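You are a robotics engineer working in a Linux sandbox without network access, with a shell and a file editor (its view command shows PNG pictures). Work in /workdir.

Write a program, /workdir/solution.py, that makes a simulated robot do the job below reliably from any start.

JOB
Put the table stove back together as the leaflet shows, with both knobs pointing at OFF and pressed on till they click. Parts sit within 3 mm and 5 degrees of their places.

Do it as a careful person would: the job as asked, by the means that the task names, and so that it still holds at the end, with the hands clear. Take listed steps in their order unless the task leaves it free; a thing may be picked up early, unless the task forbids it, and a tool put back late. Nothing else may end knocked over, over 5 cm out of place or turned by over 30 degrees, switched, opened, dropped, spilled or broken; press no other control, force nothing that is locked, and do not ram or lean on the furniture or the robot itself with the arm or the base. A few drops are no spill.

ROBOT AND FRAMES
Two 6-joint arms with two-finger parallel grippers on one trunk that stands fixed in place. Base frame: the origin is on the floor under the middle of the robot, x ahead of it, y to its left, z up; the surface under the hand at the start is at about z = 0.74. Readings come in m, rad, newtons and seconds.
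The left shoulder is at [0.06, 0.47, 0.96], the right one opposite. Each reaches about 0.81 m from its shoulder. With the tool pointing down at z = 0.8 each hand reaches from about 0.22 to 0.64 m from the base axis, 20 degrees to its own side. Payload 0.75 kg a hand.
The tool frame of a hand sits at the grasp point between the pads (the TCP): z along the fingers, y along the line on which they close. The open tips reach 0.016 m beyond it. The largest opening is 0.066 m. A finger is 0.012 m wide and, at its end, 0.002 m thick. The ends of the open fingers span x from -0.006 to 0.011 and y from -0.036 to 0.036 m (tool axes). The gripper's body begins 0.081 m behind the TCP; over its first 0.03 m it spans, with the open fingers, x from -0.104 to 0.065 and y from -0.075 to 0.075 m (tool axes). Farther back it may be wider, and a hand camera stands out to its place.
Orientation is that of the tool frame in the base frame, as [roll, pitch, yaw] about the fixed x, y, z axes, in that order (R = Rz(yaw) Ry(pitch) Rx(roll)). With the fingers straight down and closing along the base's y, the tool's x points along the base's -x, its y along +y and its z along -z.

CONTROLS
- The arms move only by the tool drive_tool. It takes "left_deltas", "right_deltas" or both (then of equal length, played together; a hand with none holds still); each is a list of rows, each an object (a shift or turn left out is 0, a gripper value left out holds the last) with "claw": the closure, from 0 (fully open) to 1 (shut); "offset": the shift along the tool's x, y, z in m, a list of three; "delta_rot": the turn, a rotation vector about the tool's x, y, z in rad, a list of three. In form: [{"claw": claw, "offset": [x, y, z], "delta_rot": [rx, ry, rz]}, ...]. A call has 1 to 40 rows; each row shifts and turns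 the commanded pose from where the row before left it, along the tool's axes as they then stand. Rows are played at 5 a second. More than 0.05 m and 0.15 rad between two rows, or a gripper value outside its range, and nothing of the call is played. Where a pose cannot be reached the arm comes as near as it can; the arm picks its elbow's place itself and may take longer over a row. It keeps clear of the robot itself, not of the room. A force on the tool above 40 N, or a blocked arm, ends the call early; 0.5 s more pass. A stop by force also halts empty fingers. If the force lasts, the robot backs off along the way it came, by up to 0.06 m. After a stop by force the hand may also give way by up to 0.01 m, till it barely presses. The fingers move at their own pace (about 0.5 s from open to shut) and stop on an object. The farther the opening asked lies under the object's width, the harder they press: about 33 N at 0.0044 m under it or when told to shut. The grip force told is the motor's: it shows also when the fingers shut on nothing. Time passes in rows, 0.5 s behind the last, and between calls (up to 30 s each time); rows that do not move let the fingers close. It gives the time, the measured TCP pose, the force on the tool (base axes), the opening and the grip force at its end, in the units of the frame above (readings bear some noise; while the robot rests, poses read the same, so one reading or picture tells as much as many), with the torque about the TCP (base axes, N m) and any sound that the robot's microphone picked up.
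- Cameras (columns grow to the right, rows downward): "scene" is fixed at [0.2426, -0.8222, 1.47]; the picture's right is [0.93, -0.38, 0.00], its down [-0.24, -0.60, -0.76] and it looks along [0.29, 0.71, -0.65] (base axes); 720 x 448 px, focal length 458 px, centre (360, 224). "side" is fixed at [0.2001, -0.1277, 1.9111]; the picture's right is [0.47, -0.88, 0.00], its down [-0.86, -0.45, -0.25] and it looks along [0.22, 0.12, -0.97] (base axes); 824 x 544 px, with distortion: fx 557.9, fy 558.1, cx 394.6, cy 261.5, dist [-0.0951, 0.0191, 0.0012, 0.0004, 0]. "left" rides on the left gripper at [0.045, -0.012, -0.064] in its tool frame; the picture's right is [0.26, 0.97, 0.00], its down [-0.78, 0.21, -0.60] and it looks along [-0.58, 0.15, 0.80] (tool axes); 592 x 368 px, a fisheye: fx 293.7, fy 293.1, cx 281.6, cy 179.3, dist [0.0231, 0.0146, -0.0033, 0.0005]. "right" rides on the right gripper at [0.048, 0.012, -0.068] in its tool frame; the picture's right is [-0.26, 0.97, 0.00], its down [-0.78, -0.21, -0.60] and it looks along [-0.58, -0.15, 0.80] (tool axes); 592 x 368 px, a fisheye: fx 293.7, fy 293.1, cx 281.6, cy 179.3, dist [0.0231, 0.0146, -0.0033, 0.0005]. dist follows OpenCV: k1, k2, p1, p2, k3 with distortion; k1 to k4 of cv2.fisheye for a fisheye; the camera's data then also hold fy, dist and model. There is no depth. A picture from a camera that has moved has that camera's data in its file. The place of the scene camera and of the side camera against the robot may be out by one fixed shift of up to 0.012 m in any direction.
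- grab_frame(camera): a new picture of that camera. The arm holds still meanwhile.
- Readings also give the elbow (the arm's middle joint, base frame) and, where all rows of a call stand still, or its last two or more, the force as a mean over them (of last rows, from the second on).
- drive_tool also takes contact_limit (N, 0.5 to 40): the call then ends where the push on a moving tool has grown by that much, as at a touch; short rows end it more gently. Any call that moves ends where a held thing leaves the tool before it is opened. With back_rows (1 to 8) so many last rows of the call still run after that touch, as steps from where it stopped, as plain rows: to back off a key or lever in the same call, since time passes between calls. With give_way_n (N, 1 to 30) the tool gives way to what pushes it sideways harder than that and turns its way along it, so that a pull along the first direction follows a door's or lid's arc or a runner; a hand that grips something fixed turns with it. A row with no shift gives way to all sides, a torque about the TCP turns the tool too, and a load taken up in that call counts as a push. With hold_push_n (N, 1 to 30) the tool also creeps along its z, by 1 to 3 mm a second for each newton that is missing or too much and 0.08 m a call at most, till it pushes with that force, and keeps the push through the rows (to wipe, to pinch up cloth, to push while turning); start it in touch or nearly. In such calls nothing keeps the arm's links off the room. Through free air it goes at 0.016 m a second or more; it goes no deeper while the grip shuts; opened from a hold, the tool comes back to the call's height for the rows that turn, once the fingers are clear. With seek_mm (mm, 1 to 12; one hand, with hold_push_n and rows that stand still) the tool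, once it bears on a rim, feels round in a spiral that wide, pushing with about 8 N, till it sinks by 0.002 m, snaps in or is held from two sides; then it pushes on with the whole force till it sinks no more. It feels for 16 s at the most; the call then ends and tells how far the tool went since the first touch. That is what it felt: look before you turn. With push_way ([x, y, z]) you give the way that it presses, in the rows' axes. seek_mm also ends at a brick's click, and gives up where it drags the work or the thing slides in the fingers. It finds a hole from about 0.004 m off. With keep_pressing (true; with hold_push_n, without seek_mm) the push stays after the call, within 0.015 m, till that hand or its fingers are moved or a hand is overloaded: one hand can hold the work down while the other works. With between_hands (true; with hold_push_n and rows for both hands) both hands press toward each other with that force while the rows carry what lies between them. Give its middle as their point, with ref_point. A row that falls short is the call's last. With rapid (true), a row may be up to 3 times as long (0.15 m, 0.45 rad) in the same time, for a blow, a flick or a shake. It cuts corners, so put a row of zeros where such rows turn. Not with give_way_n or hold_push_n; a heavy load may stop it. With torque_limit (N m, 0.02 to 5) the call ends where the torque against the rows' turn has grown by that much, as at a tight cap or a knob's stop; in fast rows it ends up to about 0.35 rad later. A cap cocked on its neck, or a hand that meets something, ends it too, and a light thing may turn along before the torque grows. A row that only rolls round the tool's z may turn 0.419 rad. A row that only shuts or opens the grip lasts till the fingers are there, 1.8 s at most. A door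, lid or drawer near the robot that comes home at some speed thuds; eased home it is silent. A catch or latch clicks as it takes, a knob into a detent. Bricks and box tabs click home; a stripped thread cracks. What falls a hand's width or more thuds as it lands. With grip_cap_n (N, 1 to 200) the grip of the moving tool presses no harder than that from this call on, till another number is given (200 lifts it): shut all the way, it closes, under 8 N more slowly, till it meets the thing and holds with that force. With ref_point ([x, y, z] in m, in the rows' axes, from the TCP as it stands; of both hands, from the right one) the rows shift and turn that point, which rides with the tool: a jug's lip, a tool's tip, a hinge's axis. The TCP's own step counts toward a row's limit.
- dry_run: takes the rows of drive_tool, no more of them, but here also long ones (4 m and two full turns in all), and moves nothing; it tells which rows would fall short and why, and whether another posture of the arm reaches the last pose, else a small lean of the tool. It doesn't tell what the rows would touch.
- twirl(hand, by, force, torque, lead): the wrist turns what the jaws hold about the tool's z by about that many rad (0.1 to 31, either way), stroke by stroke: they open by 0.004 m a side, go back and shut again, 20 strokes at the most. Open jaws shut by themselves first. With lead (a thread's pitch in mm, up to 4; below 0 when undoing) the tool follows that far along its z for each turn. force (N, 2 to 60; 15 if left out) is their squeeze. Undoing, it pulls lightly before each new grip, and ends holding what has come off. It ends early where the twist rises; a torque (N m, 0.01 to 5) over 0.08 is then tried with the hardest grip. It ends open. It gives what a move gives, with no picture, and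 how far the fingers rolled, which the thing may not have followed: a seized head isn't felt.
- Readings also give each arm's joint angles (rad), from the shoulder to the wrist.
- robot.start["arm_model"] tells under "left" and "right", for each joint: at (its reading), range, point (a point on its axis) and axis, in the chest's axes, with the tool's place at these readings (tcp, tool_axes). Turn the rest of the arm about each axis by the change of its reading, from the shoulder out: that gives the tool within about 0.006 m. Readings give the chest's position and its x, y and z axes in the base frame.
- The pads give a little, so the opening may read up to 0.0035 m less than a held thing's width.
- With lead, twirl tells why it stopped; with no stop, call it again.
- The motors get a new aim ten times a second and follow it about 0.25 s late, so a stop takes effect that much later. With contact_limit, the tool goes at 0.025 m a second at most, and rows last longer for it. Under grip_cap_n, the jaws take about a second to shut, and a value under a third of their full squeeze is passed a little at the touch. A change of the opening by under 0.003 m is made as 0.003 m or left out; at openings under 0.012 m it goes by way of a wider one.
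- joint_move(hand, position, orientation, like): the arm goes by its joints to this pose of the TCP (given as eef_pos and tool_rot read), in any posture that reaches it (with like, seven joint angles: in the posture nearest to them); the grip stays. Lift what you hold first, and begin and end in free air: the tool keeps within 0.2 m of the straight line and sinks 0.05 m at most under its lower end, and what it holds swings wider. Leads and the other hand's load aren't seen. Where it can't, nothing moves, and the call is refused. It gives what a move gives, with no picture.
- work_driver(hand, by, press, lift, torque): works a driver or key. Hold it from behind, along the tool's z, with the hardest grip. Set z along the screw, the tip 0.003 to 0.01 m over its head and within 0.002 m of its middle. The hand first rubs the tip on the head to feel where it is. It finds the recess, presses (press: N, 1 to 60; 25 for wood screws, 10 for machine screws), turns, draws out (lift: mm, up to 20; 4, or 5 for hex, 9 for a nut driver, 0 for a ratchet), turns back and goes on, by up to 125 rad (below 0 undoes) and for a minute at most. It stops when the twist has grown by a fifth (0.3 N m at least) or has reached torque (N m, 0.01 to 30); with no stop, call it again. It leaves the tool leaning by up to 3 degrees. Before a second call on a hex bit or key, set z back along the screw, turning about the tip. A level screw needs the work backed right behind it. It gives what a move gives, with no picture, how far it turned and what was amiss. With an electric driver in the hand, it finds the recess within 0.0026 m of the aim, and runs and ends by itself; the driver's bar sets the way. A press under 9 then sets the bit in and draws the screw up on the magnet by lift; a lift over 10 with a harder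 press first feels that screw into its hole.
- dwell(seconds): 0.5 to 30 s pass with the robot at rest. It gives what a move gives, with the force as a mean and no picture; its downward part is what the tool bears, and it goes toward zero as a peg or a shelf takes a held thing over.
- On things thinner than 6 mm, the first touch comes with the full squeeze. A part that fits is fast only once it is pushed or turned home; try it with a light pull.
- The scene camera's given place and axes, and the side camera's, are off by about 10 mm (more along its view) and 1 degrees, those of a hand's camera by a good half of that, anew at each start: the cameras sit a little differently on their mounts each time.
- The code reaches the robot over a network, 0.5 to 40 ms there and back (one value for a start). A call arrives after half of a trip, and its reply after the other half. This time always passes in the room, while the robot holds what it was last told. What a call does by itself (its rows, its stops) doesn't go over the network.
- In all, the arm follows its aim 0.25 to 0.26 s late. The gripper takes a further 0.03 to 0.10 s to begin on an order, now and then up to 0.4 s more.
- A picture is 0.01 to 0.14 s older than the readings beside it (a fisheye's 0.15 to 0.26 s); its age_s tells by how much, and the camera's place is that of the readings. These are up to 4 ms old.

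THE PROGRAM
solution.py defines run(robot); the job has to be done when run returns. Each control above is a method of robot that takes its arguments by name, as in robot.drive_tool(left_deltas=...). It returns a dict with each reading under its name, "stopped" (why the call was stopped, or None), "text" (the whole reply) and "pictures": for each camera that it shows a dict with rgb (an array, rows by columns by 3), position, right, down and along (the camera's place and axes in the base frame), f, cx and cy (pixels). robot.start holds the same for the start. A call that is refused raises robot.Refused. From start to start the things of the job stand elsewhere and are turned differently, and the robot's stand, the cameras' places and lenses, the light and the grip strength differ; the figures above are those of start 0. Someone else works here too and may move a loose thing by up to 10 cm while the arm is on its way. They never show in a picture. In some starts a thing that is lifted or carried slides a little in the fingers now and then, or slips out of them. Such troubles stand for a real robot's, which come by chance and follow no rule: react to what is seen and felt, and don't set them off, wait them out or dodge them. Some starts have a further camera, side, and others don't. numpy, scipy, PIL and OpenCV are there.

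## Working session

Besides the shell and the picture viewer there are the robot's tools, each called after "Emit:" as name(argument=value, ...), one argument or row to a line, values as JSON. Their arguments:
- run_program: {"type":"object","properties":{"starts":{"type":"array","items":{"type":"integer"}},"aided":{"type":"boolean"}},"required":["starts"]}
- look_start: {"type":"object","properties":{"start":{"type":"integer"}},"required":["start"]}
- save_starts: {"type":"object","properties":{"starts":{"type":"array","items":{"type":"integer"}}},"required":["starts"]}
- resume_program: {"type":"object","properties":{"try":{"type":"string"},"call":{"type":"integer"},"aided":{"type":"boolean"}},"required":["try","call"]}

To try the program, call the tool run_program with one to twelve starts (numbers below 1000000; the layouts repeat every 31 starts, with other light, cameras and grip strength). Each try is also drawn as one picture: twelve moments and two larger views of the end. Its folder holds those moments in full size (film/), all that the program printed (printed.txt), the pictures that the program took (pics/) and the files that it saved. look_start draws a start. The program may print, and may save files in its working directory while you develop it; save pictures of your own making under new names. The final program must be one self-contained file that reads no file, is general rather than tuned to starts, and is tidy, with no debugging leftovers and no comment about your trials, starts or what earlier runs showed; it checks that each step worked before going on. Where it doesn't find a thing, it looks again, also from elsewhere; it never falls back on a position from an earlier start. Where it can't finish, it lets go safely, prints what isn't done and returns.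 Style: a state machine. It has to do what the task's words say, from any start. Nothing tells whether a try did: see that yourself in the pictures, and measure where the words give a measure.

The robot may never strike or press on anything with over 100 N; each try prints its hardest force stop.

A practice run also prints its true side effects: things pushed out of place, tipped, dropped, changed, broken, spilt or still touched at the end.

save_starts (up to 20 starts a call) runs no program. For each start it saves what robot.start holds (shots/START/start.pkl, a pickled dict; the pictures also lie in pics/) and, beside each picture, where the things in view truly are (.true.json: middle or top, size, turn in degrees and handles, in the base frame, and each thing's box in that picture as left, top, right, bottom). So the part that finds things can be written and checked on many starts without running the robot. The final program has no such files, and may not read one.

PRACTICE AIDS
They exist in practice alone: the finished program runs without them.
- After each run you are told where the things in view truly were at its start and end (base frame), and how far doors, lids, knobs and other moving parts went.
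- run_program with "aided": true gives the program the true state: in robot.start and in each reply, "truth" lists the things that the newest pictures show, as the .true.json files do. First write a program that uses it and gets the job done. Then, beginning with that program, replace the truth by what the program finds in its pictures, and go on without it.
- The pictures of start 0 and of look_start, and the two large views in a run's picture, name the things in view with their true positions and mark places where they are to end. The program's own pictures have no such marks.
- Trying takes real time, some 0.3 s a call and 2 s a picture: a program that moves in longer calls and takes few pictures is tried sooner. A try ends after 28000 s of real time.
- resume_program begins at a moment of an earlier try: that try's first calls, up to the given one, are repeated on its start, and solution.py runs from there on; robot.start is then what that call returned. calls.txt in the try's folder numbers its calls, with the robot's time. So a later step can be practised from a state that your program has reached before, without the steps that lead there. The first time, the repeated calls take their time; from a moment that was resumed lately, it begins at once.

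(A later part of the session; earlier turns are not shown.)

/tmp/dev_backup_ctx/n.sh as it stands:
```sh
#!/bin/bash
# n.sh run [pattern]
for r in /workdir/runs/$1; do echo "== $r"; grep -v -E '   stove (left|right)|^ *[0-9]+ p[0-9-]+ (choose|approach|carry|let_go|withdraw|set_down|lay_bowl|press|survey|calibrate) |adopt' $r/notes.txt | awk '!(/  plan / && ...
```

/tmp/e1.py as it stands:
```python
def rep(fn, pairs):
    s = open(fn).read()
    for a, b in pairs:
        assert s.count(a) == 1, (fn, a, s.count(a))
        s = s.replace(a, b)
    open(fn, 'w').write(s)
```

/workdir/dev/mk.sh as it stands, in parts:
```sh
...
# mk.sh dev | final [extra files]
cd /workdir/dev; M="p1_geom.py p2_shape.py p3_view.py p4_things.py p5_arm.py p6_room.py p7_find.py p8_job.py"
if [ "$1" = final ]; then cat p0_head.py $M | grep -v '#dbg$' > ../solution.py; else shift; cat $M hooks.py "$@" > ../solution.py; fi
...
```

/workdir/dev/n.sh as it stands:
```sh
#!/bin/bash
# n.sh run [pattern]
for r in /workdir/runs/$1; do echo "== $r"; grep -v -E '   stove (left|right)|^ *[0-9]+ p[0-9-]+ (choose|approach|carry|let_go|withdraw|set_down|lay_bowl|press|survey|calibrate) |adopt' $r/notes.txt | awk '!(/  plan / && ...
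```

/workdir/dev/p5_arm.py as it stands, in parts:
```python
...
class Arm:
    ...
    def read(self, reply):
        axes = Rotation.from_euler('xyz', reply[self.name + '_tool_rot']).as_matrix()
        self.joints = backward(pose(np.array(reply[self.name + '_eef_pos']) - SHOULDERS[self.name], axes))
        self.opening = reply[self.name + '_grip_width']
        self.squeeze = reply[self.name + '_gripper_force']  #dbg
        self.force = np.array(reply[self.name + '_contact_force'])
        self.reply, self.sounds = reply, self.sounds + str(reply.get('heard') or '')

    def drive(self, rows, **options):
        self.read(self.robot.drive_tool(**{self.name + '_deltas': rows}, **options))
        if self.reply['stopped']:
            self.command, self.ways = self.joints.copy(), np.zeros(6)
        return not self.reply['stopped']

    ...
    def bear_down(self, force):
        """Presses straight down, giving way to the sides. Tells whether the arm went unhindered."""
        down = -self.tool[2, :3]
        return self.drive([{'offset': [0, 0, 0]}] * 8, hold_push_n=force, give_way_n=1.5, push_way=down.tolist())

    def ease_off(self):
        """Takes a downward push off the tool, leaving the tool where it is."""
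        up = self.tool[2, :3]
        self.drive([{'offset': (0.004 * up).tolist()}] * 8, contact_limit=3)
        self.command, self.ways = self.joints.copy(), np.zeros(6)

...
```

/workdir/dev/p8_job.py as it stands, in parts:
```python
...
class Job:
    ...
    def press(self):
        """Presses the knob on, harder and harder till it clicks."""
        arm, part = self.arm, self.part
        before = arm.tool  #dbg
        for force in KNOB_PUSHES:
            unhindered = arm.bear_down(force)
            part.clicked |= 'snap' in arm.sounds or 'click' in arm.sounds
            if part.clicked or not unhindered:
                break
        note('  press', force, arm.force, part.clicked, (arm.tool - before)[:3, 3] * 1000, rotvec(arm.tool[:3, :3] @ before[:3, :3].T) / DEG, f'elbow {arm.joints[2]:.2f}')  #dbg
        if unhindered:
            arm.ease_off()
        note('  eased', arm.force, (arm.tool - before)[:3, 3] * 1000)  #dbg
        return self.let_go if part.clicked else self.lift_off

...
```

Emit:
run_program(
  starts=[188,149,43,28,26,3,7,17,21,30],
  aided=true,
)

```text
start 188: the program ran to its end; ended at 311 s after 189 calls; force stops 0; side effects: none; picture: runs/070_start188/film.png
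truly, at the start (base frame, m): table stove middle [0.61, -0.05, 0.782], turned -90.0 degrees; drip bowl middle [0.479, 0.446, 0.757], turned -162.0 degrees; pan support middle [0.753, 0.387, 0.765], turned 125.0 degrees; small burner middle [0.407, 0.186, 0.76], turned 140.0 degrees; small burner cap middle [0.366, 0.051, 0.751], turned -133.0 degrees; drip bowl middle [0.46, -0.415, 0.757], turned -90.0 degrees; pan support middle [0.648, -0.415, 0.767], turned -45.0 degrees; large burner middle [0.403, -0.298, 0.766], turned -151.0 degrees; large burner cap middle [0.415, -0.14, 0.755], turned -90.0 degrees; stove knob middle [0.415, -0.019, 0.762], turned -125.0 degrees; stove knob middle [0.415, -0.081, 0.762], turned -55.0 degrees; narrow white board middle [0.415, -0.05, 0.744], turned -90.0 degrees; long white board middle [0.599, 0.339, 0.744], turned -99.0 degrees
truly, at the end (base frame, m): table stove middle [0.61, -0.05, 0.782], turned -90.0 degrees; drip bowl middle [0.479, 0.446, 0.757], turned -162.0 degrees; pan support middle [0.753, 0.387, 0.765], turned 125.0 degrees; small burner middle [0.407, 0.186, 0.76], turned 140.0 degrees; small burner cap middle [0.366, 0.051, 0.751], turned -133.0 degrees; drip bowl middle [0.46, -0.415, 0.757], turned -90.0 degrees; pan support middle [0.648, -0.415, 0.767], turned -45.0 degrees; large burner middle [0.403, -0.298, 0.766], turned -151.0 degrees; large burner cap middle [0.415, -0.14, 0.755], turned -90.0 degrees; stove knob middle [0.514, -0.017, 0.824], turned -90.0 degrees; stove knob middle [0.514, -0.083, 0.824], turned -90.0 degrees; narrow white board middle [0.415, -0.05, 0.744], turned -90.0 degrees; white cake box right front ear middle [0.461, 0.6, 0.741], turned to -0.0 degrees (shut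 90.0, open 0.0); long grey board middle [0.56, -0.415, 0.744], turned -90.0 degrees; stove leaflet middle [0.888, -0.041, 0.873], turned -89.0 degrees; white cake box inner wall middle [0.408, 0.71, 0.741], turned to -0.0 degrees (shut 90.0, open 0.0)
truly, parts that move: white cake box right side turns from 90 (shut) to 0 (open) degrees: -0 at the start, -0 to -0 on the way, -0 at the end; white cake box right back ear turns from 90 (shut) to 0 (open) degrees: 0 at the start, 0 to 0 on the way, 0 at the end; white cake box right front ear turns from 90 (shut) to 0 (open) degrees: -0 at the start, -0 to -0 on the way, -0 at the end; white cake box inner wall turns from 90 (shut) to 0 (open) degrees: -0 at the start, -0 to -0 on the way, -0 at the end; white cake box wall top turns from 90 (shut) to 0 (open) degrees: -0 at the start, -0 to -0 on the way, -0 at the end; white cake box front wall turns from 90 (shut) to 0 (open) degrees: -0 at the start, -0 to -0 on the way, -0 at the end; white cake box right lid wing turns from 90 (shut) to 0 (open) degrees: 0 at the start, 0 to 0 on the way, 0 at the end
tries [0, 0, 0, 0, 0, 0, 0, 0, 1, 1] cpu 86

start 149: the program ran to its end; ended at 299 s after 180 calls; force stops 0; side effects: none; picture: runs/070_start149/film.png
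truly, at the start (base frame, m): table stove middle [0.56, 0.0, 0.782], turned -90.0 degrees; drip bowl middle [0.416, 0.39, 0.757], turned -93.0 degrees; pan support middle [0.668, 0.444, 0.765], turned 17.0 degrees; small burner middle [0.346, 0.153, 0.768], turned 5.0 degrees; small burner cap middle [0.365, 0.09, 0.755], turned -90.0 degrees; drip bowl middle [0.359, -0.434, 0.757], turned 168.0 degrees; pan support middle [0.598, -0.365, 0.767], turned -45.0 degrees; large burner middle [0.338, -0.238, 0.764], turned -180.0 degrees; large burner cap middle [0.356, -0.11, 0.755], turned 1.0 degrees; stove knob middle [0.365, 0.031, 0.762], turned -125.0 degrees; stove knob middle [0.365, -0.031, 0.762], turned -55.0 degrees; narrow white board middle [0.365, 0.0, 0.744], turned -90.0 degrees; long grey board middle [0.51, -0.365, 0.744], turned -90.0 degrees; long white board middle [0.516, 0.384, 0.744], turned -93.0 degrees
truly, at the end (base frame, m): table stove middle [0.56, 0.0, 0.782], turned -90.0 degrees; drip bowl middle [0.416, 0.39, 0.757], turned -93.0 degrees; pan support middle [0.668, 0.444, 0.765], turned 17.0 degrees; small burner middle [0.346, 0.153, 0.768], turned 5.0 degrees; small burner cap middle [0.365, 0.09, 0.755], turned -90.0 degrees; drip bowl middle [0.359, -0.434, 0.757], turned 168.0 degrees; pan support middle [0.598, -0.365, 0.767], turned -45.0 degrees; large burner middle [0.338, -0.238, 0.764], turned -180.0 degrees; large burner cap middle [0.356, -0.11, 0.755], turned 1.0 degrees; stove knob middle [0.464, 0.033, 0.824], turned -90.0 degrees; stove knob middle [0.464, -0.033, 0.824], turned -90.0 degrees; narrow white board middle [0.365, 0.0, 0.744], turned -90.0 degrees; stove leaflet middle [0.812, 0.016, 0.873],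 turned -89.0 degrees; white cake box right front ear middle [0.411, 0.649, 0.741], turned to -0.0 degrees (shut 90.0, open 0.0); long white board middle [0.516, 0.384, 0.744], turned -93.0 degrees; long grey board middle [0.51, -0.365, 0.744], turned -90.0 degrees
truly, parts that move: white cake box right side turns from 90 (shut) to 0 (open) degrees: -0 at the start, -0 to -0 on the way, -0 at the end; white cake box right back ear turns from 90 (shut) to 0 (open) degrees: 0 at the start, 0 to 0 on the way, 0 at the end; white cake box right front ear turns from 90 (shut) to 0 (open) degrees: -0 at the start, -0 to -0 on the way, -0 at the end; white cake box inner wall turns from 90 (shut) to 0 (open) degrees: -0 at the start, -0 to -0 on the way, -0 at the end
tries [0, 0, 0, 0, 0, 0, 0, 0, 1, 1] cpu 84

start 43: the program ran to its end; ended at 308 s after 186 calls; force stops 0; side effects: none; picture: runs/070_start43/film.png
truly, at the start (base frame, m): table stove middle [0.56, 0.0, 0.782], turned -90.0 degrees; drip bowl middle [0.446, 0.376, 0.757], turned -88.0 degrees; pan support middle [0.704, 0.41, 0.766], turned 47.0 degrees; small burner middle [0.381, 0.194, 0.768], turned 92.0 degrees; small burner cap middle [0.376, 0.105, 0.755], turned 163.0 degrees; drip bowl middle [0.364, -0.346, 0.757], turned 106.0 degrees; pan support middle [0.598, -0.365, 0.767], turned -45.0 degrees; large burner middle [0.365, -0.2, 0.768], turned 22.0 degrees; large burner cap middle [0.365, -0.09, 0.755], turned -90.0 degrees; stove knob middle [0.365, 0.031, 0.762], turned -125.0 degrees; stove knob middle [0.365, -0.031, 0.762], turned -55.0 degrees; narrow white board middle [0.365, 0.0, 0.744], turned -90.0 degrees; long grey board middle [0.51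, -0.365, 0.744], turned -90.0 degrees
truly, at the end (base frame, m): table stove middle [0.56, 0.0, 0.782], turned -90.0 degrees; drip bowl middle [0.446, 0.376, 0.757], turned -88.0 degrees; pan support middle [0.704, 0.41, 0.766], turned 47.0 degrees; small burner middle [0.381, 0.194, 0.768], turned 92.0 degrees; small burner cap middle [0.376, 0.105, 0.755], turned 163.0 degrees; drip bowl middle [0.364, -0.346, 0.757], turned 106.0 degrees; pan support middle [0.598, -0.365, 0.767], turned -45.0 degrees; large burner middle [0.365, -0.2, 0.768], turned 22.0 degrees; large burner cap middle [0.365, -0.09, 0.755], turned -90.0 degrees; stove knob middle [0.464, 0.033, 0.824], turned -90.0 degrees; stove knob middle [0.464, -0.033, 0.824], turned -90.0 degrees; narrow white board middle [0.365, 0.0, 0.744], turned -90.0 degrees; white cake box right front ear middle [0.411, 0.649, 0.741], turned to -0.0 degrees (shut 90.0, open 0.0); long grey board middle [0.51, -0.365, 0.744], turned -90.0 degrees; long white board middle [0.546, 0.379, 0.744], turned -88.0 degrees; stove leaflet middle [0.841, 0.037, 0.873], turned -80.0 degrees
truly, parts that move: white cake box right side turns from 90 (shut) to 0 (open) degrees: -0 at the start, -0 to -0 on the way, -0 at the end; white cake box right front ear turns from 90 (shut) to 0 (open) degrees: -0 at the start, -0 to -0 on the way, -0 at the end; white cake box inner wall turns from 90 (shut) to 0 (open) degrees: -0 at the start, -0 to -0 on the way, -0 at the end; white cake box right back ear turns from 90 (shut) to 0 (open) degrees: 0 at the start, 0 to 0 on the way, 0 at the end
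tries [0, 0, 0, 0, 0, 0, 0, 0, 1, 1] cpu 86

start 28: the program ran to its end; ended at 290 s after 172 calls; force stops 0; side effects: none; picture: runs/070_start28/film.png
truly, at the start (base frame, m): table stove middle [0.51, 0.05, 0.782], turned -90.0 degrees; drip bowl middle [0.35, 0.448, 0.757], turned 88.0 degrees; pan support middle [0.61, 0.497, 0.767], turned 97.0 degrees; small burner middle [0.296, 0.205, 0.768], turned -118.0 degrees; small burner cap middle [0.315, 0.134, 0.755], turned -88.0 degrees; drip bowl middle [0.36, -0.315, 0.757], turned -90.0 degrees; pan support middle [0.548, -0.315, 0.767], turned -45.0 degrees; large burner middle [0.298, -0.142, 0.768], turned 138.0 degrees; large burner cap middle [0.321, -0.046, 0.755], turned -88.0 degrees; stove knob middle [0.317, 0.075, 0.762], turned -123.0 degrees; stove knob middle [0.319, 0.013, 0.762], turned -53.0 degrees; narrow white board middle [0.318, 0.044, 0.744], turned -88.0 degrees; long grey board middle [0.46, -0.315, 0.744], turned -90.0 degrees
truly, at the end (base frame, m): table stove middle [0.51, 0.05, 0.782], turned -90.0 degrees; drip bowl middle [0.35, 0.448, 0.757], turned 88.0 degrees; pan support middle [0.61, 0.497, 0.767], turned 97.0 degrees; small burner middle [0.296, 0.205, 0.768], turned -118.0 degrees; small burner cap middle [0.315, 0.134, 0.755], turned -88.0 degrees; drip bowl middle [0.36, -0.315, 0.757], turned -90.0 degrees; pan support middle [0.548, -0.315, 0.767], turned -45.0 degrees; large burner middle [0.298, -0.142, 0.768], turned 138.0 degrees; large burner cap middle [0.321, -0.046, 0.755], turned -88.0 degrees; stove knob middle [0.414, 0.083, 0.824], turned -90.0 degrees; stove knob middle [0.414, 0.017, 0.824], turned -90.0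 degrees; narrow white board middle [0.318, 0.044, 0.744], turned -88.0 degrees; long white board middle [0.48, 0.448, 0.744], turned -77.0 degrees; long grey board middle [0.46, -0.315, 0.744], turned -90.0 degrees; white cake box right front ear middle [0.361, 0.7, 0.741], turned to -0.0 degrees (shut 90.0, open 0.0); stove leaflet middle [0.788, 0.071, 0.873], turned -81.0 degrees
truly, parts that move: white cake box right side turns from 90 (shut) to 0 (open) degrees: -0 at the start, -0 to -0 on the way, -0 at the end; white cake box right front ear turns from 90 (shut) to 0 (open) degrees: -0 at the start, -0 to -0 on the way, -0 at the end; white cake box inner wall turns from 90 (shut) to 0 (open) degrees: -0 at the start, -0 to -0 on the way, -0 at the end; white cake box right back ear turns from 90 (shut) to 0 (open) degrees: 0 at the start, 0 to 0 on the way, 0 at the end
tries [0, 0, 0, 0, 0, 0, 0, 0, 1, 1] cpu 83

start 26: the program ran to its end; ended at 337 s after 207 calls; force stops 0; side effects: none; picture: runs/070_start26/film.png
truly, at the start (base frame, m): table stove middle [0.51, 0.0, 0.782], turned -90.0 degrees; drip bowl middle [0.347, 0.43, 0.757], turned -171.0 degrees; pan support middle [0.64, 0.411, 0.767], turned 50.0 degrees; small burner middle [0.308, 0.247, 0.762], turned -168.0 degrees; small burner cap middle [0.316, 0.093, 0.755], turned -93.0 degrees; drip bowl middle [0.36, -0.365, 0.757], turned -90.0 degrees; pan support middle [0.548, -0.365, 0.767], turned -45.0 degrees; large burner middle [0.323, -0.24, 0.76], turned -161.0 degrees; large burner cap middle [0.295, -0.138, 0.755], turned -172.0 degrees; stove knob middle [0.313, 0.034, 0.762], turned -128.0 degrees; stove knob middle [0.31, -0.028,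 0.762], turned -58.0 degrees; narrow white board middle [0.311, 0.003, 0.744], turned -93.0 degrees; long grey board middle [0.46, -0.365, 0.744], turned -90.0 degrees; long white board middle [0.481, 0.388, 0.744], turned -84.0 degrees
truly, at the end (base frame, m): table stove middle [0.51, 0.0, 0.782], turned -90.0 degrees; drip bowl middle [0.347, 0.43, 0.757], turned -171.0 degrees; pan support middle [0.64, 0.411, 0.767], turned 50.0 degrees; small burner middle [0.308, 0.247, 0.762], turned -168.0 degrees; small burner cap middle [0.316, 0.093, 0.755], turned -93.0 degrees; drip bowl middle [0.36, -0.365, 0.757], turned -90.0 degrees; pan support middle [0.548, -0.365, 0.767], turned -45.0 degrees; large burner middle [0.323, -0.24, 0.76], turned -161.0 degrees; large burner cap middle [0.295, -0.138, 0.755], turned -172.0 degrees; stove knob middle [0.414, 0.033, 0.824], turned -90.0 degrees; stove knob middle [0.414, -0.033, 0.824], turned -91.0 degrees; narrow white board middle [0.311, 0.003, 0.744], turned -93.0 degrees; white cake box right front ear middle [0.361, 0.649, 0.741], turned to -0.0 degrees (shut 90.0, open 0.0); long white board middle [0.481, 0.388, 0.744], turned -84.0 degrees; long grey board middle [0.46, -0.365, 0.744], turned -90.0 degrees; white cake box right side middle [0.468, 0.649, 0.741], turned to -0.0 degrees (shut 90.0, open 0.0)
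truly, parts that move: white cake box right side turns from 90 (shut) to 0 (open) degrees: -0 at the start, -0 to -0 on the way, -0 at the end; white cake box right front ear turns from 90 (shut) to 0 (open) degrees: -0 at the start, -0 to -0 on the way, -0 at the end; white cake box inner wall turns from 90 (shut) to 0 (open) degrees: -0 at the start, -0 to -0 on the way, -0 at the end; white cake box right back ear turns from 90 (shut) to 0 (open) degrees: 0 at the start, 0 to 0 on the way, 0 at the end
right knob: the grip missed
tries [0, 0, 0, 0, 0, 0, 0, 0, 1, 2] cpu 84

start 3: the program ran to its end; ended at 312 s after 181 calls; force stops 0; side effects: none; picture: runs/070_start3/film.png
truly, at the start (base frame, m): table stove middle [0.56, 0.0, 0.782], turned -90.0 degrees; drip bowl middle [0.398, 0.449, 0.757], turned 95.0 degrees; pan support middle [0.594, 0.458, 0.767], turned -95.0 degrees; small burner middle [0.338, 0.235, 0.76], turned -15.0 degrees; small burner cap middle [0.314, 0.14, 0.751], turned -68.0 degrees; drip bowl middle [0.41, -0.365, 0.757], turned -90.0 degrees; pan support middle [0.598, -0.365, 0.767], turned -45.0 degrees; large burner middle [0.368, -0.198, 0.768], turned 88.0 degrees; large burner cap middle [0.365, -0.09, 0.755], turned -90.0 degrees; stove knob middle [0.365, 0.031, 0.762], turned -125.0 degrees; stove knob middle [0.365, -0.031, 0.762], turned -55.0 degrees; narrow white board middle [0.365, 0.0, 0.744], turned -90.0 degrees; long white board middle [0.509, 0.384, 0.744], turned -85.0 degrees; long grey board middle [0.51, -0.365, 0.744], turned -90.0 degrees
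truly, at the end (base frame, m): table stove middle [0.56, 0.0, 0.782], turned -90.0 degrees; drip bowl middle [0.398, 0.449, 0.757], turned 95.0 degrees; pan support middle [0.594, 0.458, 0.767], turned -95.0 degrees; small burner middle [0.338, 0.235, 0.76], turned -15.0 degrees; small burner cap middle [0.314, 0.14, 0.751], turned -68.0 degrees; drip bowl middle [0.41, -0.365, 0.757], turned -90.0 degrees; pan support middle [0.598, -0.365, 0.767], turned -45.0 degrees; large burner middle [0.368, -0.198, 0.768], turned 88.0 degrees; large burner cap middle [0.365, -0.09, 0.755], turned -90.0 degrees; stove knob middle [0.464, 0.033, 0.824], turned -90.0 degrees; stove knob middle [0.464, -0.033, 0.824], turned -90.0 degrees; narrow white board middle [0.365, 0.0, 0.744], turned -90.0 degrees; white cake box right front ear middle [0.411, 0.649, 0.741], turned to -0.0 degrees (shut 90.0, open 0.0); long white board middle [0.509, 0.384, 0.744], turned -85.0 degrees; stove leaflet middle [0.815, 0.015, 0.873], turned -91.0 degrees; long grey board middle [0.51, -0.365, 0.744], turned -90.0 degrees
truly, parts that move: white cake box right side turns from 90 (shut) to 0 (open) degrees: -0 at the start, -0 to -0 on the way, -0 at the end; white cake box right back ear turns from 90 (shut) to 0 (open) degrees: 0 at the start, 0 to 0 on the way, 0 at the end; white cake box right front ear turns from 90 (shut) to 0 (open) degrees: -0 at the start, -0 to -0 on the way, -0 at the end; white cake box inner wall turns from 90 (shut) to 0 (open) degrees: -0 at the start, -0 to -0 on the way, -0 at the end
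tries [0, 0, 0, 0, 0, 0, 0, 0, 1, 1] cpu 83

start 7: the program ran to its end; ended at 312 s after 195 calls; force stops 0; side effects: none; picture: runs/070_start7/film.png
truly, at the start (base frame, m): table stove middle [0.56, 0.0, 0.782], turned -90.0 degrees; drip bowl middle [0.373, 0.369, 0.757], turned -53.0 degrees; pan support middle [0.653, 0.408, 0.766], turned -68.0 degrees; small burner middle [0.333, 0.182, 0.768], turned 83.0 degrees; small burner cap middle [0.341, 0.094, 0.755], turned -177.0 degrees; drip bowl middle [0.372, -0.435, 0.757], turned 6.0 degrees; pan support middle [0.598, -0.365, 0.767], turned -45.0 degrees; large burner middle [0.34, -0.206, 0.768], turned -3.0 degrees; large burner cap middle [0.418, -0.301, 0.755], turned -105.0 degrees; stove knob middle [0.365, 0.031, 0.762], turned -125.0 degrees; stove knob middle [0.365, -0.031, 0.762], turned -55.0 degrees; narrow white board middle [0.365, 0.0, 0.744], turned -90.0 degrees; long grey board middle [0.51, -0.365, 0.744], turned -90.0 degrees; long white board middle [0.501, 0.373, 0.744], turned -87.0 degrees
truly, at the end (base frame, m): table stove middle [0.56, 0.0, 0.782], turned -90.0 degrees; drip bowl middle [0.373, 0.369, 0.757], turned -53.0 degrees; pan support middle [0.653, 0.408, 0.766], turned -68.0 degrees; small burner middle [0.333, 0.182, 0.768], turned 83.0 degrees; small burner cap middle [0.341, 0.094, 0.755], turned -177.0 degrees; drip bowl middle [0.372, -0.435, 0.757], turned 6.0 degrees; pan support middle [0.598, -0.365, 0.767], turned -45.0 degrees; large burner middle [0.34, -0.206, 0.768], turned -3.0 degrees; large burner cap middle [0.418, -0.301, 0.755], turned -105.0 degrees; stove knob middle [0.464, 0.033, 0.824], turned -90.0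 degrees; stove knob middle [0.464, -0.033, 0.824], turned -90.0 degrees; narrow white board middle [0.365, 0.0, 0.744], turned -90.0 degrees; white cake box right front ear middle [0.411, 0.649, 0.741], turned to -0.0 degrees (shut 90.0, open 0.0); long white board middle [0.501, 0.373, 0.744], turned -87.0 degrees; long grey board middle [0.51, -0.365, 0.744], turned -90.0 degrees; stove leaflet middle [0.841, 0.0, 0.873], turned -93.0 degrees
truly, parts that move: white cake box right side turns from 90 (shut) to 0 (open) degrees: -0 at the start, -0 to -0 on the way, -0 at the end; white cake box right back ear turns from 90 (shut) to 0 (open) degrees: 0 at the start, 0 to 0 on the way, 0 at the end; white cake box right front ear turns from 90 (shut) to 0 (open) degrees: -0 at the start, -0 to -0 on the way, -0 at the end; white cake box inner wall turns from 90 (shut) to 0 (open) degrees: -0 at the start, -0 to -0 on the way, -0 at the end
tries [0, 0, 0, 0, 0, 0, 0, 0, 1, 1] cpu 84

start 17: the program ran to its end; ended at 302 s after 180 calls; force stops 0; side effects: none; picture: runs/070_start17/film.png
truly, at the start (base frame, m): table stove middle [0.556, -0.048, 0.782], turned -91.0 degrees; drip bowl middle [0.389, 0.34, 0.757], turned -74.0 degrees; pan support middle [0.647, 0.364, 0.767], turned -69.0 degrees; small burner middle [0.311, 0.17, 0.764], turned 24.0 degrees; small burner cap middle [0.373, 0.055, 0.755], turned 99.0 degrees; drip bowl middle [0.41, -0.415, 0.757], turned -90.0 degrees; pan support middle [0.598, -0.415, 0.767], turned -45.0 degrees; large burner middle [0.333, -0.22, 0.768], turned -14.0 degrees; large burner cap middle [0.365, -0.14, 0.755], turned -90.0 degrees; stove knob middle [0.365, -0.019, 0.762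], turned -125.0 degrees; stove knob middle [0.365, -0.081, 0.762], turned -55.0 degrees; narrow white board middle [0.365, -0.05, 0.744], turned -90.0 degrees; long white board middle [0.532, 0.345, 0.744], turned -86.0 degrees; long grey board middle [0.51, -0.415, 0.744], turned -90.0 degrees
truly, at the end (base frame, m): table stove middle [0.556, -0.048, 0.782], turned -91.0 degrees; drip bowl middle [0.389, 0.34, 0.757], turned -74.0 degrees; pan support middle [0.647, 0.364, 0.767], turned -69.0 degrees; small burner middle [0.311, 0.17, 0.764], turned 24.0 degrees; small burner cap middle [0.373, 0.055, 0.755], turned 99.0 degrees; drip bowl middle [0.41, -0.415, 0.757], turned -90.0 degrees; pan support middle [0.598, -0.415, 0.767], turned -45.0 degrees; large burner middle [0.333, -0.22, 0.768], turned -13.0 degrees; large burner cap middle [0.365, -0.14, 0.755], turned -90.0 degrees; stove knob middle [0.461, -0.013, 0.824], turned -91.0 degrees; stove knob middle [0.46, -0.079, 0.824], turned -91.0 degrees; narrow white board middle [0.365, -0.05, 0.744], turned -90.0 degrees; white cake box right front ear middle [0.411, 0.599, 0.741], turned to -0.0 degrees (shut 90.0, open 0.0); long grey board middle [0.51, -0.415, 0.744], turned -90.0 degrees; white cake box inner wall middle [0.358, 0.71, 0.741], turned to -0.0 degrees (shut 90.0, open 0.0); white cake box right side middle [0.518, 0.599, 0.741], turned to -0.0 degrees (shut 90.0, open 0.0)
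truly, parts that move: white cake box right side turns from 90 (shut) to 0 (open) degrees: -0 at the start, -0 to -0 on the way, -0 at the end; white cake box right back ear turns from 90 (shut) to 0 (open) degrees: 0 at the start, 0 to 0 on the way, 0 at the end; white cake box right front ear turns from 90 (shut) to 0 (open) degrees: -0 at the start, -0 to -0 on the way, -0 at the end; white cake box inner wall turns from 90 (shut) to 0 (open) degrees: -0 at the start, -0 to -0 on the way, -0 at the end; white cake box wall top turns from 90 (shut) to 0 (open) degrees: -0 at the start, -0 to -0 on the way, -0 at the end
tries [0, 0, 0, 0, 0, 0, 0, 0, 1, 1] cpu 83

start 21: the program ran to its end; ended at 309 s after 184 calls; force stops 0; side effects: none; picture: runs/070_start21/film.png
truly, at the start (base frame, m): table stove middle [0.56, 0.0, 0.782], turned -90.0 degrees; drip bowl middle [0.459, 0.364, 0.757], turned -85.0 degrees; pan support middle [0.678, 0.435, 0.765], turned 129.0 degrees; small burner middle [0.335, 0.236, 0.76], turned 128.0 degrees; small burner cap middle [0.363, 0.096, 0.755], turned -89.0 degrees; drip bowl middle [0.41, -0.365, 0.757], turned -90.0 degrees; pan support middle [0.598, -0.365, 0.767], turned -45.0 degrees; large burner middle [0.33, -0.176, 0.768], turned 2.0 degrees; large burner cap middle [0.366, -0.084, 0.755], turned -89.0 degrees; stove knob middle [0.364, 0.037, 0.762], turned -124.0 degrees; stove knob middle [0.365, -0.025, 0.762], turned -54.0 degrees; narrow white board middle [0.365, 0.006, 0.744], turned -89.0 degrees; long grey board middle [0.51, -0.365, 0.744], turned -90.0 degrees; long white board middle [0.527, 0.373, 0.744], turned -87.0 degrees
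truly, at the end (base frame, m): table stove middle [0.56, 0.0, 0.782], turned -90.0 degrees; drip bowl middle [0.459, 0.364, 0.757], turned -85.0 degrees; pan support middle [0.678, 0.435, 0.765], turned 129.0 degrees; small burner middle [0.335, 0.236, 0.76], turned 128.0 degrees; small burner cap middle [0.363, 0.096, 0.755], turned -89.0 degrees; drip bowl middle [0.41, -0.365, 0.757], turned -90.0 degrees; pan support middle [0.598, -0.365, 0.767], turned -45.0 degrees; large burner middle [0.331, -0.176, 0.768], turned 2.0 degrees; large burner cap middle [0.366, -0.084, 0.755], turned -89.0 degrees; stove knob middle [0.464, 0.033, 0.824], turned -90.0 degrees; stove knob middle [0.464, -0.033, 0.824], turned -90.0 degrees; narrow white board middle [0.365, 0.006, 0.744], turned -89.0 degrees; white cake box right front ear middle [0.411, 0.649, 0.741], turned to -0.0 degrees (shut 90.0, open 0.0); long grey board middle [0.51, -0.365, 0.744], turned -90.0 degrees; stove leaflet middle [0.834, 0.002, 0.873], turned -87.0 degrees; long white board middle [0.527, 0.373, 0.744], turned -87.0 degrees
truly, parts that move: white cake box right side turns from 90 (shut) to 0 (open) degrees: -0 at the start, -0 to -0 on the way, -0 at the end; white cake box right back ear turns from 90 (shut) to 0 (open) degrees: 0 at the start, 0 to 0 on the way, 0 at the end; white cake box right front ear turns from 90 (shut) to 0 (open) degrees: -0 at the start, -0 to -0 on the way, -0 at the end; white cake box inner wall turns from 90 (shut) to 0 (open) degrees: -0 at the start, -0 to -0 on the way, -0 at the end
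tries [0, 0, 0, 0, 0, 0, 0, 0, 1, 1] cpu 86

start 30: the program ran to its end; ended at 302 s after 184 calls; force stops 0; side effects: none; picture: runs/070_start30/film.png
truly, at the start (base frame, m): table stove middle [0.56, 0.0, 0.782], turned -90.0 degrees; drip bowl middle [0.426, 0.478, 0.757], turned -78.0 degrees; pan support middle [0.664, 0.397, 0.767], turned 85.0 degrees; small burner middle [0.372, 0.205, 0.768], turned -167.0 degrees; small burner cap middle [0.368, 0.086, 0.755], turned -91.0 degrees; drip bowl middle [0.41, -0.365, 0.757], turned -90.0 degrees; pan support middle [0.598, -0.365, 0.767], turned -45.0 degrees; large burner middle [0.331, -0.201, 0.768], turned -52.0 degrees; large burner cap middle [0.365, -0.094, 0.755], turned -91.0 degrees; stove knob middle [0.367, 0.027, 0.762], turned -126.0 degrees; stove knob middle [0.366, -0.035, 0.762], turned -56.0 degrees; narrow white board middle [0.366, -0.004, 0.744], turned -91.0 degrees; long grey board middle [0.51, -0.365, 0.744], turned -90.0 degrees
truly, at the end (base frame, m): table stove middle [0.56, 0.0, 0.782], turned -90.0 degrees; drip bowl middle [0.426, 0.478, 0.757], turned -78.0 degrees; pan support middle [0.664, 0.397, 0.767], turned 85.0 degrees; small burner middle [0.372, 0.205, 0.768], turned -167.0 degrees; small burner cap middle [0.368, 0.086, 0.755], turned -91.0 degrees; drip bowl middle [0.41, -0.365, 0.757], turned -90.0 degrees; pan support middle [0.598, -0.365, 0.767], turned -45.0 degrees; large burner middle [0.331, -0.201, 0.768], turned -52.0 degrees; large burner cap middle [0.365, -0.094, 0.755], turned -91.0 degrees; stove knob middle [0.464, 0.033, 0.824], turned -90.0 degrees; stove knob middle [0.464, -0.033, 0.824], turned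 -90.0 degrees; narrow white board middle [0.366, -0.004, 0.744], turned -91.0 degrees; long white board middle [0.5, 0.394, 0.744], turned -84.0 degrees; white cake box right front ear middle [0.411, 0.649, 0.741], turned to -0.0 degrees (shut 90.0, open 0.0); long grey board middle [0.51, -0.365, 0.744], turned -90.0 degrees; stove leaflet middle [0.828, 0.024, 0.873], turned -85.0 degrees
truly, parts that move: white cake box right side turns from 90 (shut) to 0 (open) degrees: -0 at the start, -0 to -0 on the way, -0 at the end; white cake box right back ear turns from 90 (shut) to 0 (open) degrees: 0 at the start, 0 to 0 on the way, 0 at the end; white cake box right front ear turns from 90 (shut) to 0 (open) degrees: -0 at the start, -0 to -0 on the way, -0 at the end; white cake box inner wall turns from 90 (shut) to 0 (open) degrees: -0 at the start, -0 to -0 on the way, -0 at the end
tries [0, 0, 0, 0, 0, 0, 0, 0, 1, 1] cpu 77
```

```bash
cd /workdir/dev; ./n.sh '070_*' 'press |eased|after|sought|TROUBLE|closed (0|1|2|3|4|5|6)\.' | cut -c1-150 | sed -E 's/^p[0-9]+ //'
```

```text
== /workdir/runs/070_start149
press 22 [-5.3 7. 24.2] True [0.5 -0.3 -3.2] [-0.2 -0.2 -0.2] elbow 0.85
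eased [-8.5 9.4 -1.4] [-0.4 0.6 -2.4]
after q0.87/74 [-0.4 0.5 -0.5] tilt 0.7 yaw -0.4 TRUE [0.8 -0.1 -0.] tilt 0 yaw 0 z 1
press 19 [-3.5 -4.6 20.6] True [0.5 0.3 -1.3] [0.6 -0.7 -0.2] elbow 0.79
eased [-8.6 -10.6 -2.2] [0.1 -0.2 -1.]
after q0.83/69 [0.2 -0.2 -1.1] tilt 0.8 yaw -0.3 TRUE [0.8 0.1 -0.] tilt 0 yaw 0 z 1
== /workdir/runs/070_start17
sought [0. -0.2 0.1] [1.5 -4.1 0.2]
press 13 [-12.4 14.7 14.3] True [1.2 -0.5 -0.3] [-0.4 -0.9 0.1] elbow 0.93
eased [-3.5 6.2 -0.4] [0.9 -0.4 -0.2]
after q0.78/67 [0.4 0.4 -0.5] tilt 0.4 yaw 0.6 TRUE [1.2 0.2 -0.] tilt 0 yaw 0 z 1
press 22 [-4. -3.5 24.] True [0.3 0.1 -1.6] [0. -0.1 -0.] elbow 0.95
eased [1.5 2.7 1.6] [-0.2 -0. -1.2]
after q0.88/74 [-0.1 -0.1 -1.3] tilt 0.7 yaw -0.9 TRUE [1.4 0.4 -0.] tilt 0 yaw 0 z 1
== /workdir/runs/070_start188
sought [0.3 -0.2 1.4] [-4.1 3.9 0.5]
press 22 [-2.7 0.9 22.4] True [-0. 0.4 -1.4] [-1.2 -2.1 -0.1] elbow 0.82
eased [-1.6 1.9 1.2] [-0.5 0.2 -1.4]
after q0.77/67 [-0.3 0.3 -0.5] tilt 0.1 yaw 0.2 TRUE [0.8 -0.1 -0.] tilt 0 yaw 0 z 1
press 19 [-4.1 -3.1 20.4] True [0.9 0.1 -1.6] [0.2 -0.7 0.1] elbow 0.95
eased [1.6 2.3 1.2] [0.6 -0.1 -1.3]
after q0.83/70 [-0.3 -0.4 -0.4] tilt 0.9 yaw 0.2 TRUE [0.8 0.1 -0.] tilt 0 yaw 0 z 1
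== /workdir/runs/070_start21
press 22 [-2.8 1.9 23.8] True [-0. 0.3 -1.3] [-0.4 -0.3 0.2] elbow 0.89
eased [-4.2 5.4 -0.6] [-0.4 0.3 -1.2]
after q0.84/71 [-0.2 0.4 -0.3] tilt 0.5 yaw -0.1 TRUE [0.8 -0.1 -0.] tilt 0 yaw 0 z 1
sought [0.3 -0.2 1.4] [-6.6 -8. -0.1]
press 22 [-5.8 -6.8 22.2] True [1.1 0.9 -1.9] [0.1 -0.2 0.2] elbow 0.92
eased [-10.3 -9.6 -4.1] [0.3 0.3 -1.4]
after q0.86/72 [-0.4 -0.5 -0.3] tilt 1.5 yaw 1.0 TRUE [0.8 0.1 -0.] tilt 0 yaw 0 z 1
== /workdir/runs/070_start26
sought [0.3 0.3 -0.2] [-4.3 5.6 -0.3]
press 19 [-10.6 13.5 17.6] True [0.6 -0. -1.3] [-0.6 0.4 0.2] elbow 0.99
eased [0. -1.1 1.3] [0.5 -0.1 -1.3]
after q0.86/71 [-0.2 0.4 -1.3] tilt 0.9 yaw -0.9 TRUE [0.8 -0.1 -0.] tilt 0 yaw 0 z 1
closed 0.0 21 [-0.9 0.6 0.5]
TROUBLE the grip missed
press 22 [-6.1 -6.4 23.4] True [0.1 0.3 -3.9] [0.3 -0.2 -0.1] elbow 0.96
eased [-8.2 -10.6 -1.8] [-0.3 -0.1 -3.5]
after q0.86/72 [-0.2 0.1 -1.5] tilt 1.1 yaw -0.9 TRUE [0.8 0.1 -0.] tilt 0 yaw -1 z 1
== /workdir/runs/070_start28
press 22 [-5.7 6.8 23.5] True [-0.1 -0.5 -1.5] [-0.3 -0.1 0.1] elbow 1.19
eased [-8.8 8.5 -2.9] [-0.5 -0.1 -1.2]
after q0.84/70 [-0.2 0.5 -1.1] tilt 0.5 yaw -0.2 TRUE [0.8 -0.1 -0.] tilt 0 yaw 0 z 1
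sought [0.9 -0.7 -0.6] [-5. -8.5 0.2]
press 16 [-2.5 -2.8 17.4] True [0.7 0. -1.6] [0.6 -0.5 -0.] elbow 0.89
eased [-5.8 -11.9 -3.1] [0.8 -0.3 -1.5]
after q0.78/66 [0.4 -0.4 -0.8] tilt 0.5 yaw -0.3 TRUE [0.8 0.1 -0.] tilt 0 yaw 0 z 1
== /workdir/runs/070_start3
sought [0.2 0.6 1.3] [-6. 6.2 -0.2]
press 22 [-4.8 2.9 23.7] True [1. -0.4 -1.8] [-0.8 -0.1 -0.1] elbow 0.94
eased [-5.3 8. -1.6] [0.9 -0.2 -1.7]
after q0.81/69 [-0.4 0.5 -0.3] tilt 1.2 yaw -0.7 TRUE [0.8 -0.1 -0.] tilt 0 yaw 0 z 1
sought [0.6 -0.2 0.6] [-1.6 -0.9 2.]
press 22 [-4.9 -3.6 22.2] True [0.2 0.7 -0.9] [0.8 -0.8 0.2] elbow 0.98
eased [-0.5 0.8 0.9] [-0. 0.4 -1.1]
after q0.85/73 [-0.5 -0.7 -0.] tilt 2.2 yaw 1.6 TRUE [0.8 0.1 -0.] tilt 0 yaw 0 z 1
== /workdir/runs/070_start30
sought [0.6 0.2 0.5] [-5.6 7.5 0.1]
press 19 [-6.6 4.2 22.2] True [0.6 -0.7 -1.7] [0.3 -0.2 0.2] elbow 0.88
eased [-9. 12.8 -2.4] [-0.1 -0.2 -1.1]
after q0.85/71 [-0.3 0.4 -0.3] tilt 0.6 yaw 0.1 TRUE [0.8 -0.1 -0.] tilt 0 yaw 0 z 1
press 16 [-1.2 -0.9 17.8] True [1.5 1.7 -2.3] [0. -0.4 0.1] elbow 0.81
eased [-9.3 -10.1 -0.5] [0.5 0.8 -1.9]
after q0.83/70 [-0. -0.2 -0.9] tilt 0.5 yaw -0.9 TRUE [0.8 0.1 -0.] tilt 0 yaw 0 z 1
== /workdir/runs/070_start43
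press 22 [-1.8 2.9 23.7] True [-0.2 0.3 -2.2] [-0.8 -1.1 -0.2] elbow 0.84
eased [-3.6 4.3 0.6] [-0.7 0.7 -1.8]
after q0.86/73 [0.1 0.3 -1.2] tilt 0.5 yaw -0.5 TRUE [0.8 -0.1 -0.] tilt 0 yaw 0 z 1
sought [0.7 0.6 0.7] [1.9 2. 2.4]
press 22 [-6.5 -7.9 24.] True [-0.3 0. -1.4] [0.5 -1. 0.1] elbow 0.96
eased [1.6 3.8 1.6] [-0.5 -0.4 -1.2]
after q0.87/74 [-0.5 -0.5 0.] tilt 1.7 yaw 1.2 TRUE [0.8 0.1 -0.] tilt 0 yaw 0 z 1
== /workdir/runs/070_start7
sought [1.4 -0.4 1.] [5.5 -6.9 2.4]
press 16 [-2.4 1.8 17.2] True [0.5 -0.6 -1.7] [-0.5 -1. -0.3] elbow 0.94
eased [-9.4 10.7 -2.3] [-0.5 0.3 -1.2]
after q0.87/74 [-0.6 0.5 0.1] tilt 1.9 yaw -0.8 TRUE [0.8 -0.1 -0.] tilt 0 yaw 0 z 1
press 19 [-1.1 -1.6 20.3] True [0.1 0.4 -1.4] [0.4 -0.7 0.1] elbow 0.83
eased [-0.2 0.5 0.8] [-0.3 0.1 -1.1]
after q0.85/73 [-0.1 -0.3 -0.6] tilt 0.8 yaw -0.2 TRUE [0.8 0.1 -0.] tilt 0 yaw 0 z 1
```

```bash
cd /workdir/dev; grep -A22 'approach right knob' /workdir/runs/070_start26/notes.txt | head -40 | cut -c1-170; cat /tmp/w.py
```

```text
  243 p25 approach right knob
  243 p25   plan right cost 0.09 lean 0>0 final True
  258 p26   pre right knob s0.65 q0.80/67 at [-200.6  -27.6  -46.9] tilt 0 moved [ 0.6  0.3 -1.2]
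  258 p26   plan right cost 0.10 lean 0>0 final True
  258 p26 take right knob
  262 p26   closed 0.0 21 [-0.9  0.6  0.5]
  262 p26   TROUBLE the grip missed
  262 p26 recover right knob
  264 p26 choose right knob
  264 p26 find right knob
  276 p28   adopt right knob s0.75 q0.84/110 at [-193.6   30.1  -46.1] tilt 1
  276 p28 approach right knob
  276 p28   plan right cost 0.38 lean 0>0 final True
  286 p29   pre right knob s0.71 q0.84/69 at [-195.4   29.9  -47.5] tilt 1 moved [-1.8 -0.2 -1.5]
  286 p29   plan right cost 0.37 lean 0>0 final True
  286 p29 take right knob
  296 p29   closed 7.8 28 [-1.1 -0.1  0.3]
  302 p30   load w 8.1 12N q0.87/54 [ 0.1  0.9 -0.7 -3.5 -0.7]  TRUE [1.2 0.4 3.1] tilt 1 yaw 30 z -19
  302 p30 carry right knob
  309 p31   load w 7.8 28N q0.82/50 [ 0.1 -0.3  0.8  1.8  1.4]  TRUE [ 1.8 -0.2  2.2] tilt 0 yaw 0 z 34
  309 p31   stove q0.91/49 [-0.5  0.1 -0. ]
  309 p31 set_down right knob
  321 p31   down [-0.1  0.3  0.1] (2.3,0.9,17.2)F-0 (0.3,-1.0,11.6)F-1 (-0.4,-0.1,7.4)F1 (-0.4,-0.4,4.0)F-1 (0.4,0.2,1.5)F3
  321 p31 press right knob
  330 p31   !! right None snap
  330 p31   press 22 [-6.1 -6.4 23.4] True [ 0.1  0.3 -3.9] [ 0.3 -0.2 -0.1] elbow 0.96
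  331 p31   !! right stopped in row 3 (right hand): the force on the tool changed by as much as was asked; the commanded pose now lies on the row's line, as far along as 
  331 p31   eased [ -8.2 -10.6  -1.8] [-0.3 -0.1 -3.5]
  331 p31 let_go right knob
  332 p31 withdraw right knob
  337 p32   stove q0.84/51 [-0.7  0.2 -0.1]
  337 p32   after q0.86/72 [-0.2  0.1 -1.5] tilt 1.1 yaw -0.9 TRUE [ 0.8  0.1 -0. ] tilt 0 yaw -1 z 1
  337 p32 choose right knob
import sys,glob,cv2,numpy as np
fs=sorted(glob.glob(f'/workdir/runs/{sys.argv[1]}/pics/*.png')); ims=[]
for i in map(int,sys.argv[2:]):
    im=cv2.imread(fs[i]); cv2.putText(im,f'{i} '+fs[i].split('/')[-1],(5,20),0,.6,(0,255,0),2); ims.append(cv2.resize(im,(592,368)))
while len(ims)%2: ims.append(0*ims[0])
cv2.imwrite('/tmp/a.png',np.vstack([np.hstack(ims[i:i+2]) for i in range(0,len(ims),2)]))
```

```bash
cd /workdir/dev; python - <<'E'
exec(open('/tmp/e1.py').read())
rep('p8_job.py', [('''            unhindered = arm.bear_down(force)
            part.clicked |= 'snap' in arm.sounds or 'click' in arm.sounds
            if part.clicked or not unhindered:
                break
''','''            if not arm.bear_down(force) or arm.heard_click() or part.clicked:
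                break
'''),('''        if unhindered:
            arm.ease_off()
''','''        arm.ease_off()
        part.clicked |= arm.heard_click()
'''),("force, arm.force, part.clicked,","force, arm.force, arm.heard_click(),")])
rep('p5_arm.py', [('''    def drive(self, rows, **options):
''','''    def heard_click(self):
        return 'snap' in self.sounds or 'click' in self.sounds

    def drive(self, rows, **options):
''')])
E
./mk.sh final; cd ..; diff dev/good_061/solution.py solution.py; grep -nE 'note\(|keep\(|dbg' solution.py; awk 'length>120' solution.py | wc -l; python -m pyflakes solution.py 2>&1 | head; mkdir -p dev/try_071; cp solution.py dev/p[0-8]_{head,geom,shape,view,things,arm,room,find,job}.py dev/try_071/ 2>/dev/null; ls dev/try_071
```

```text
789a790,792
>     def heard_click(self):
>         return 'snap' in self.sounds or 'click' in self.sounds
> 
861a865,875
>     def bear_down(self, force):
>         """Presses straight down, giving way to the sides. Tells whether the arm went unhindered."""
>         down = -self.tool[2, :3]
>         return self.drive([{'offset': [0, 0, 0]}] * 8, hold_push_n=force, give_way_n=1.5, push_way=down.tolist())
> 
>     def ease_off(self):
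>         """Takes a downward push off the tool, leaving the tool where it is."""
>         up = self.tool[2, :3]
>         self.drive([{'offset': (0.004 * up).tolist()}] * 8, contact_limit=3)
>         self.command, self.ways = self.joints.copy(), np.zeros(6)
> 
1375c1389
< FIRM_TOUCH = 15
---
> FIRM_TOUCH, KNOB_PUSHES = 15, (13, 16, 19, 22, 25, 28)
1726,1730c1740,1743
<         """Presses the knob on till it clicks."""
<         arm, part, strain = self.arm, self.part, 0
<         while True:
<             part.clicked |= 'snap' in arm.sounds or 'click' in arm.sounds
<             if part.clicked or strain > 0.045 or arm.force[2] > 31:
---
>         """Presses the knob on, harder and harder till it clicks."""
>         arm, part = self.arm, self.part
>         for force in KNOB_PUSHES:
>             if not arm.bear_down(force) or arm.heard_click() or part.clicked:
1732,1735c1745,1746
<             before = arm.tool
<             self.glide(arm, shifted(before, -0.004 * UP), 0.003)
<             strain += max(0.004 - (before[2, 3] - arm.tool[2, 3]), 0.001)
<         self.glide(arm, shifted(arm.tool, strain * UP), 0.004)
---
>         arm.ease_off()
>         part.clicked |= arm.heard_click()
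0
python3.13: No module named pyflakes
p0_head.py
p1_geom.py
p2_shape.py
p3_view.py
p4_things.py
p5_arm.py
p6_room.py
p7_find.py
p8_job.py
solution.py
```

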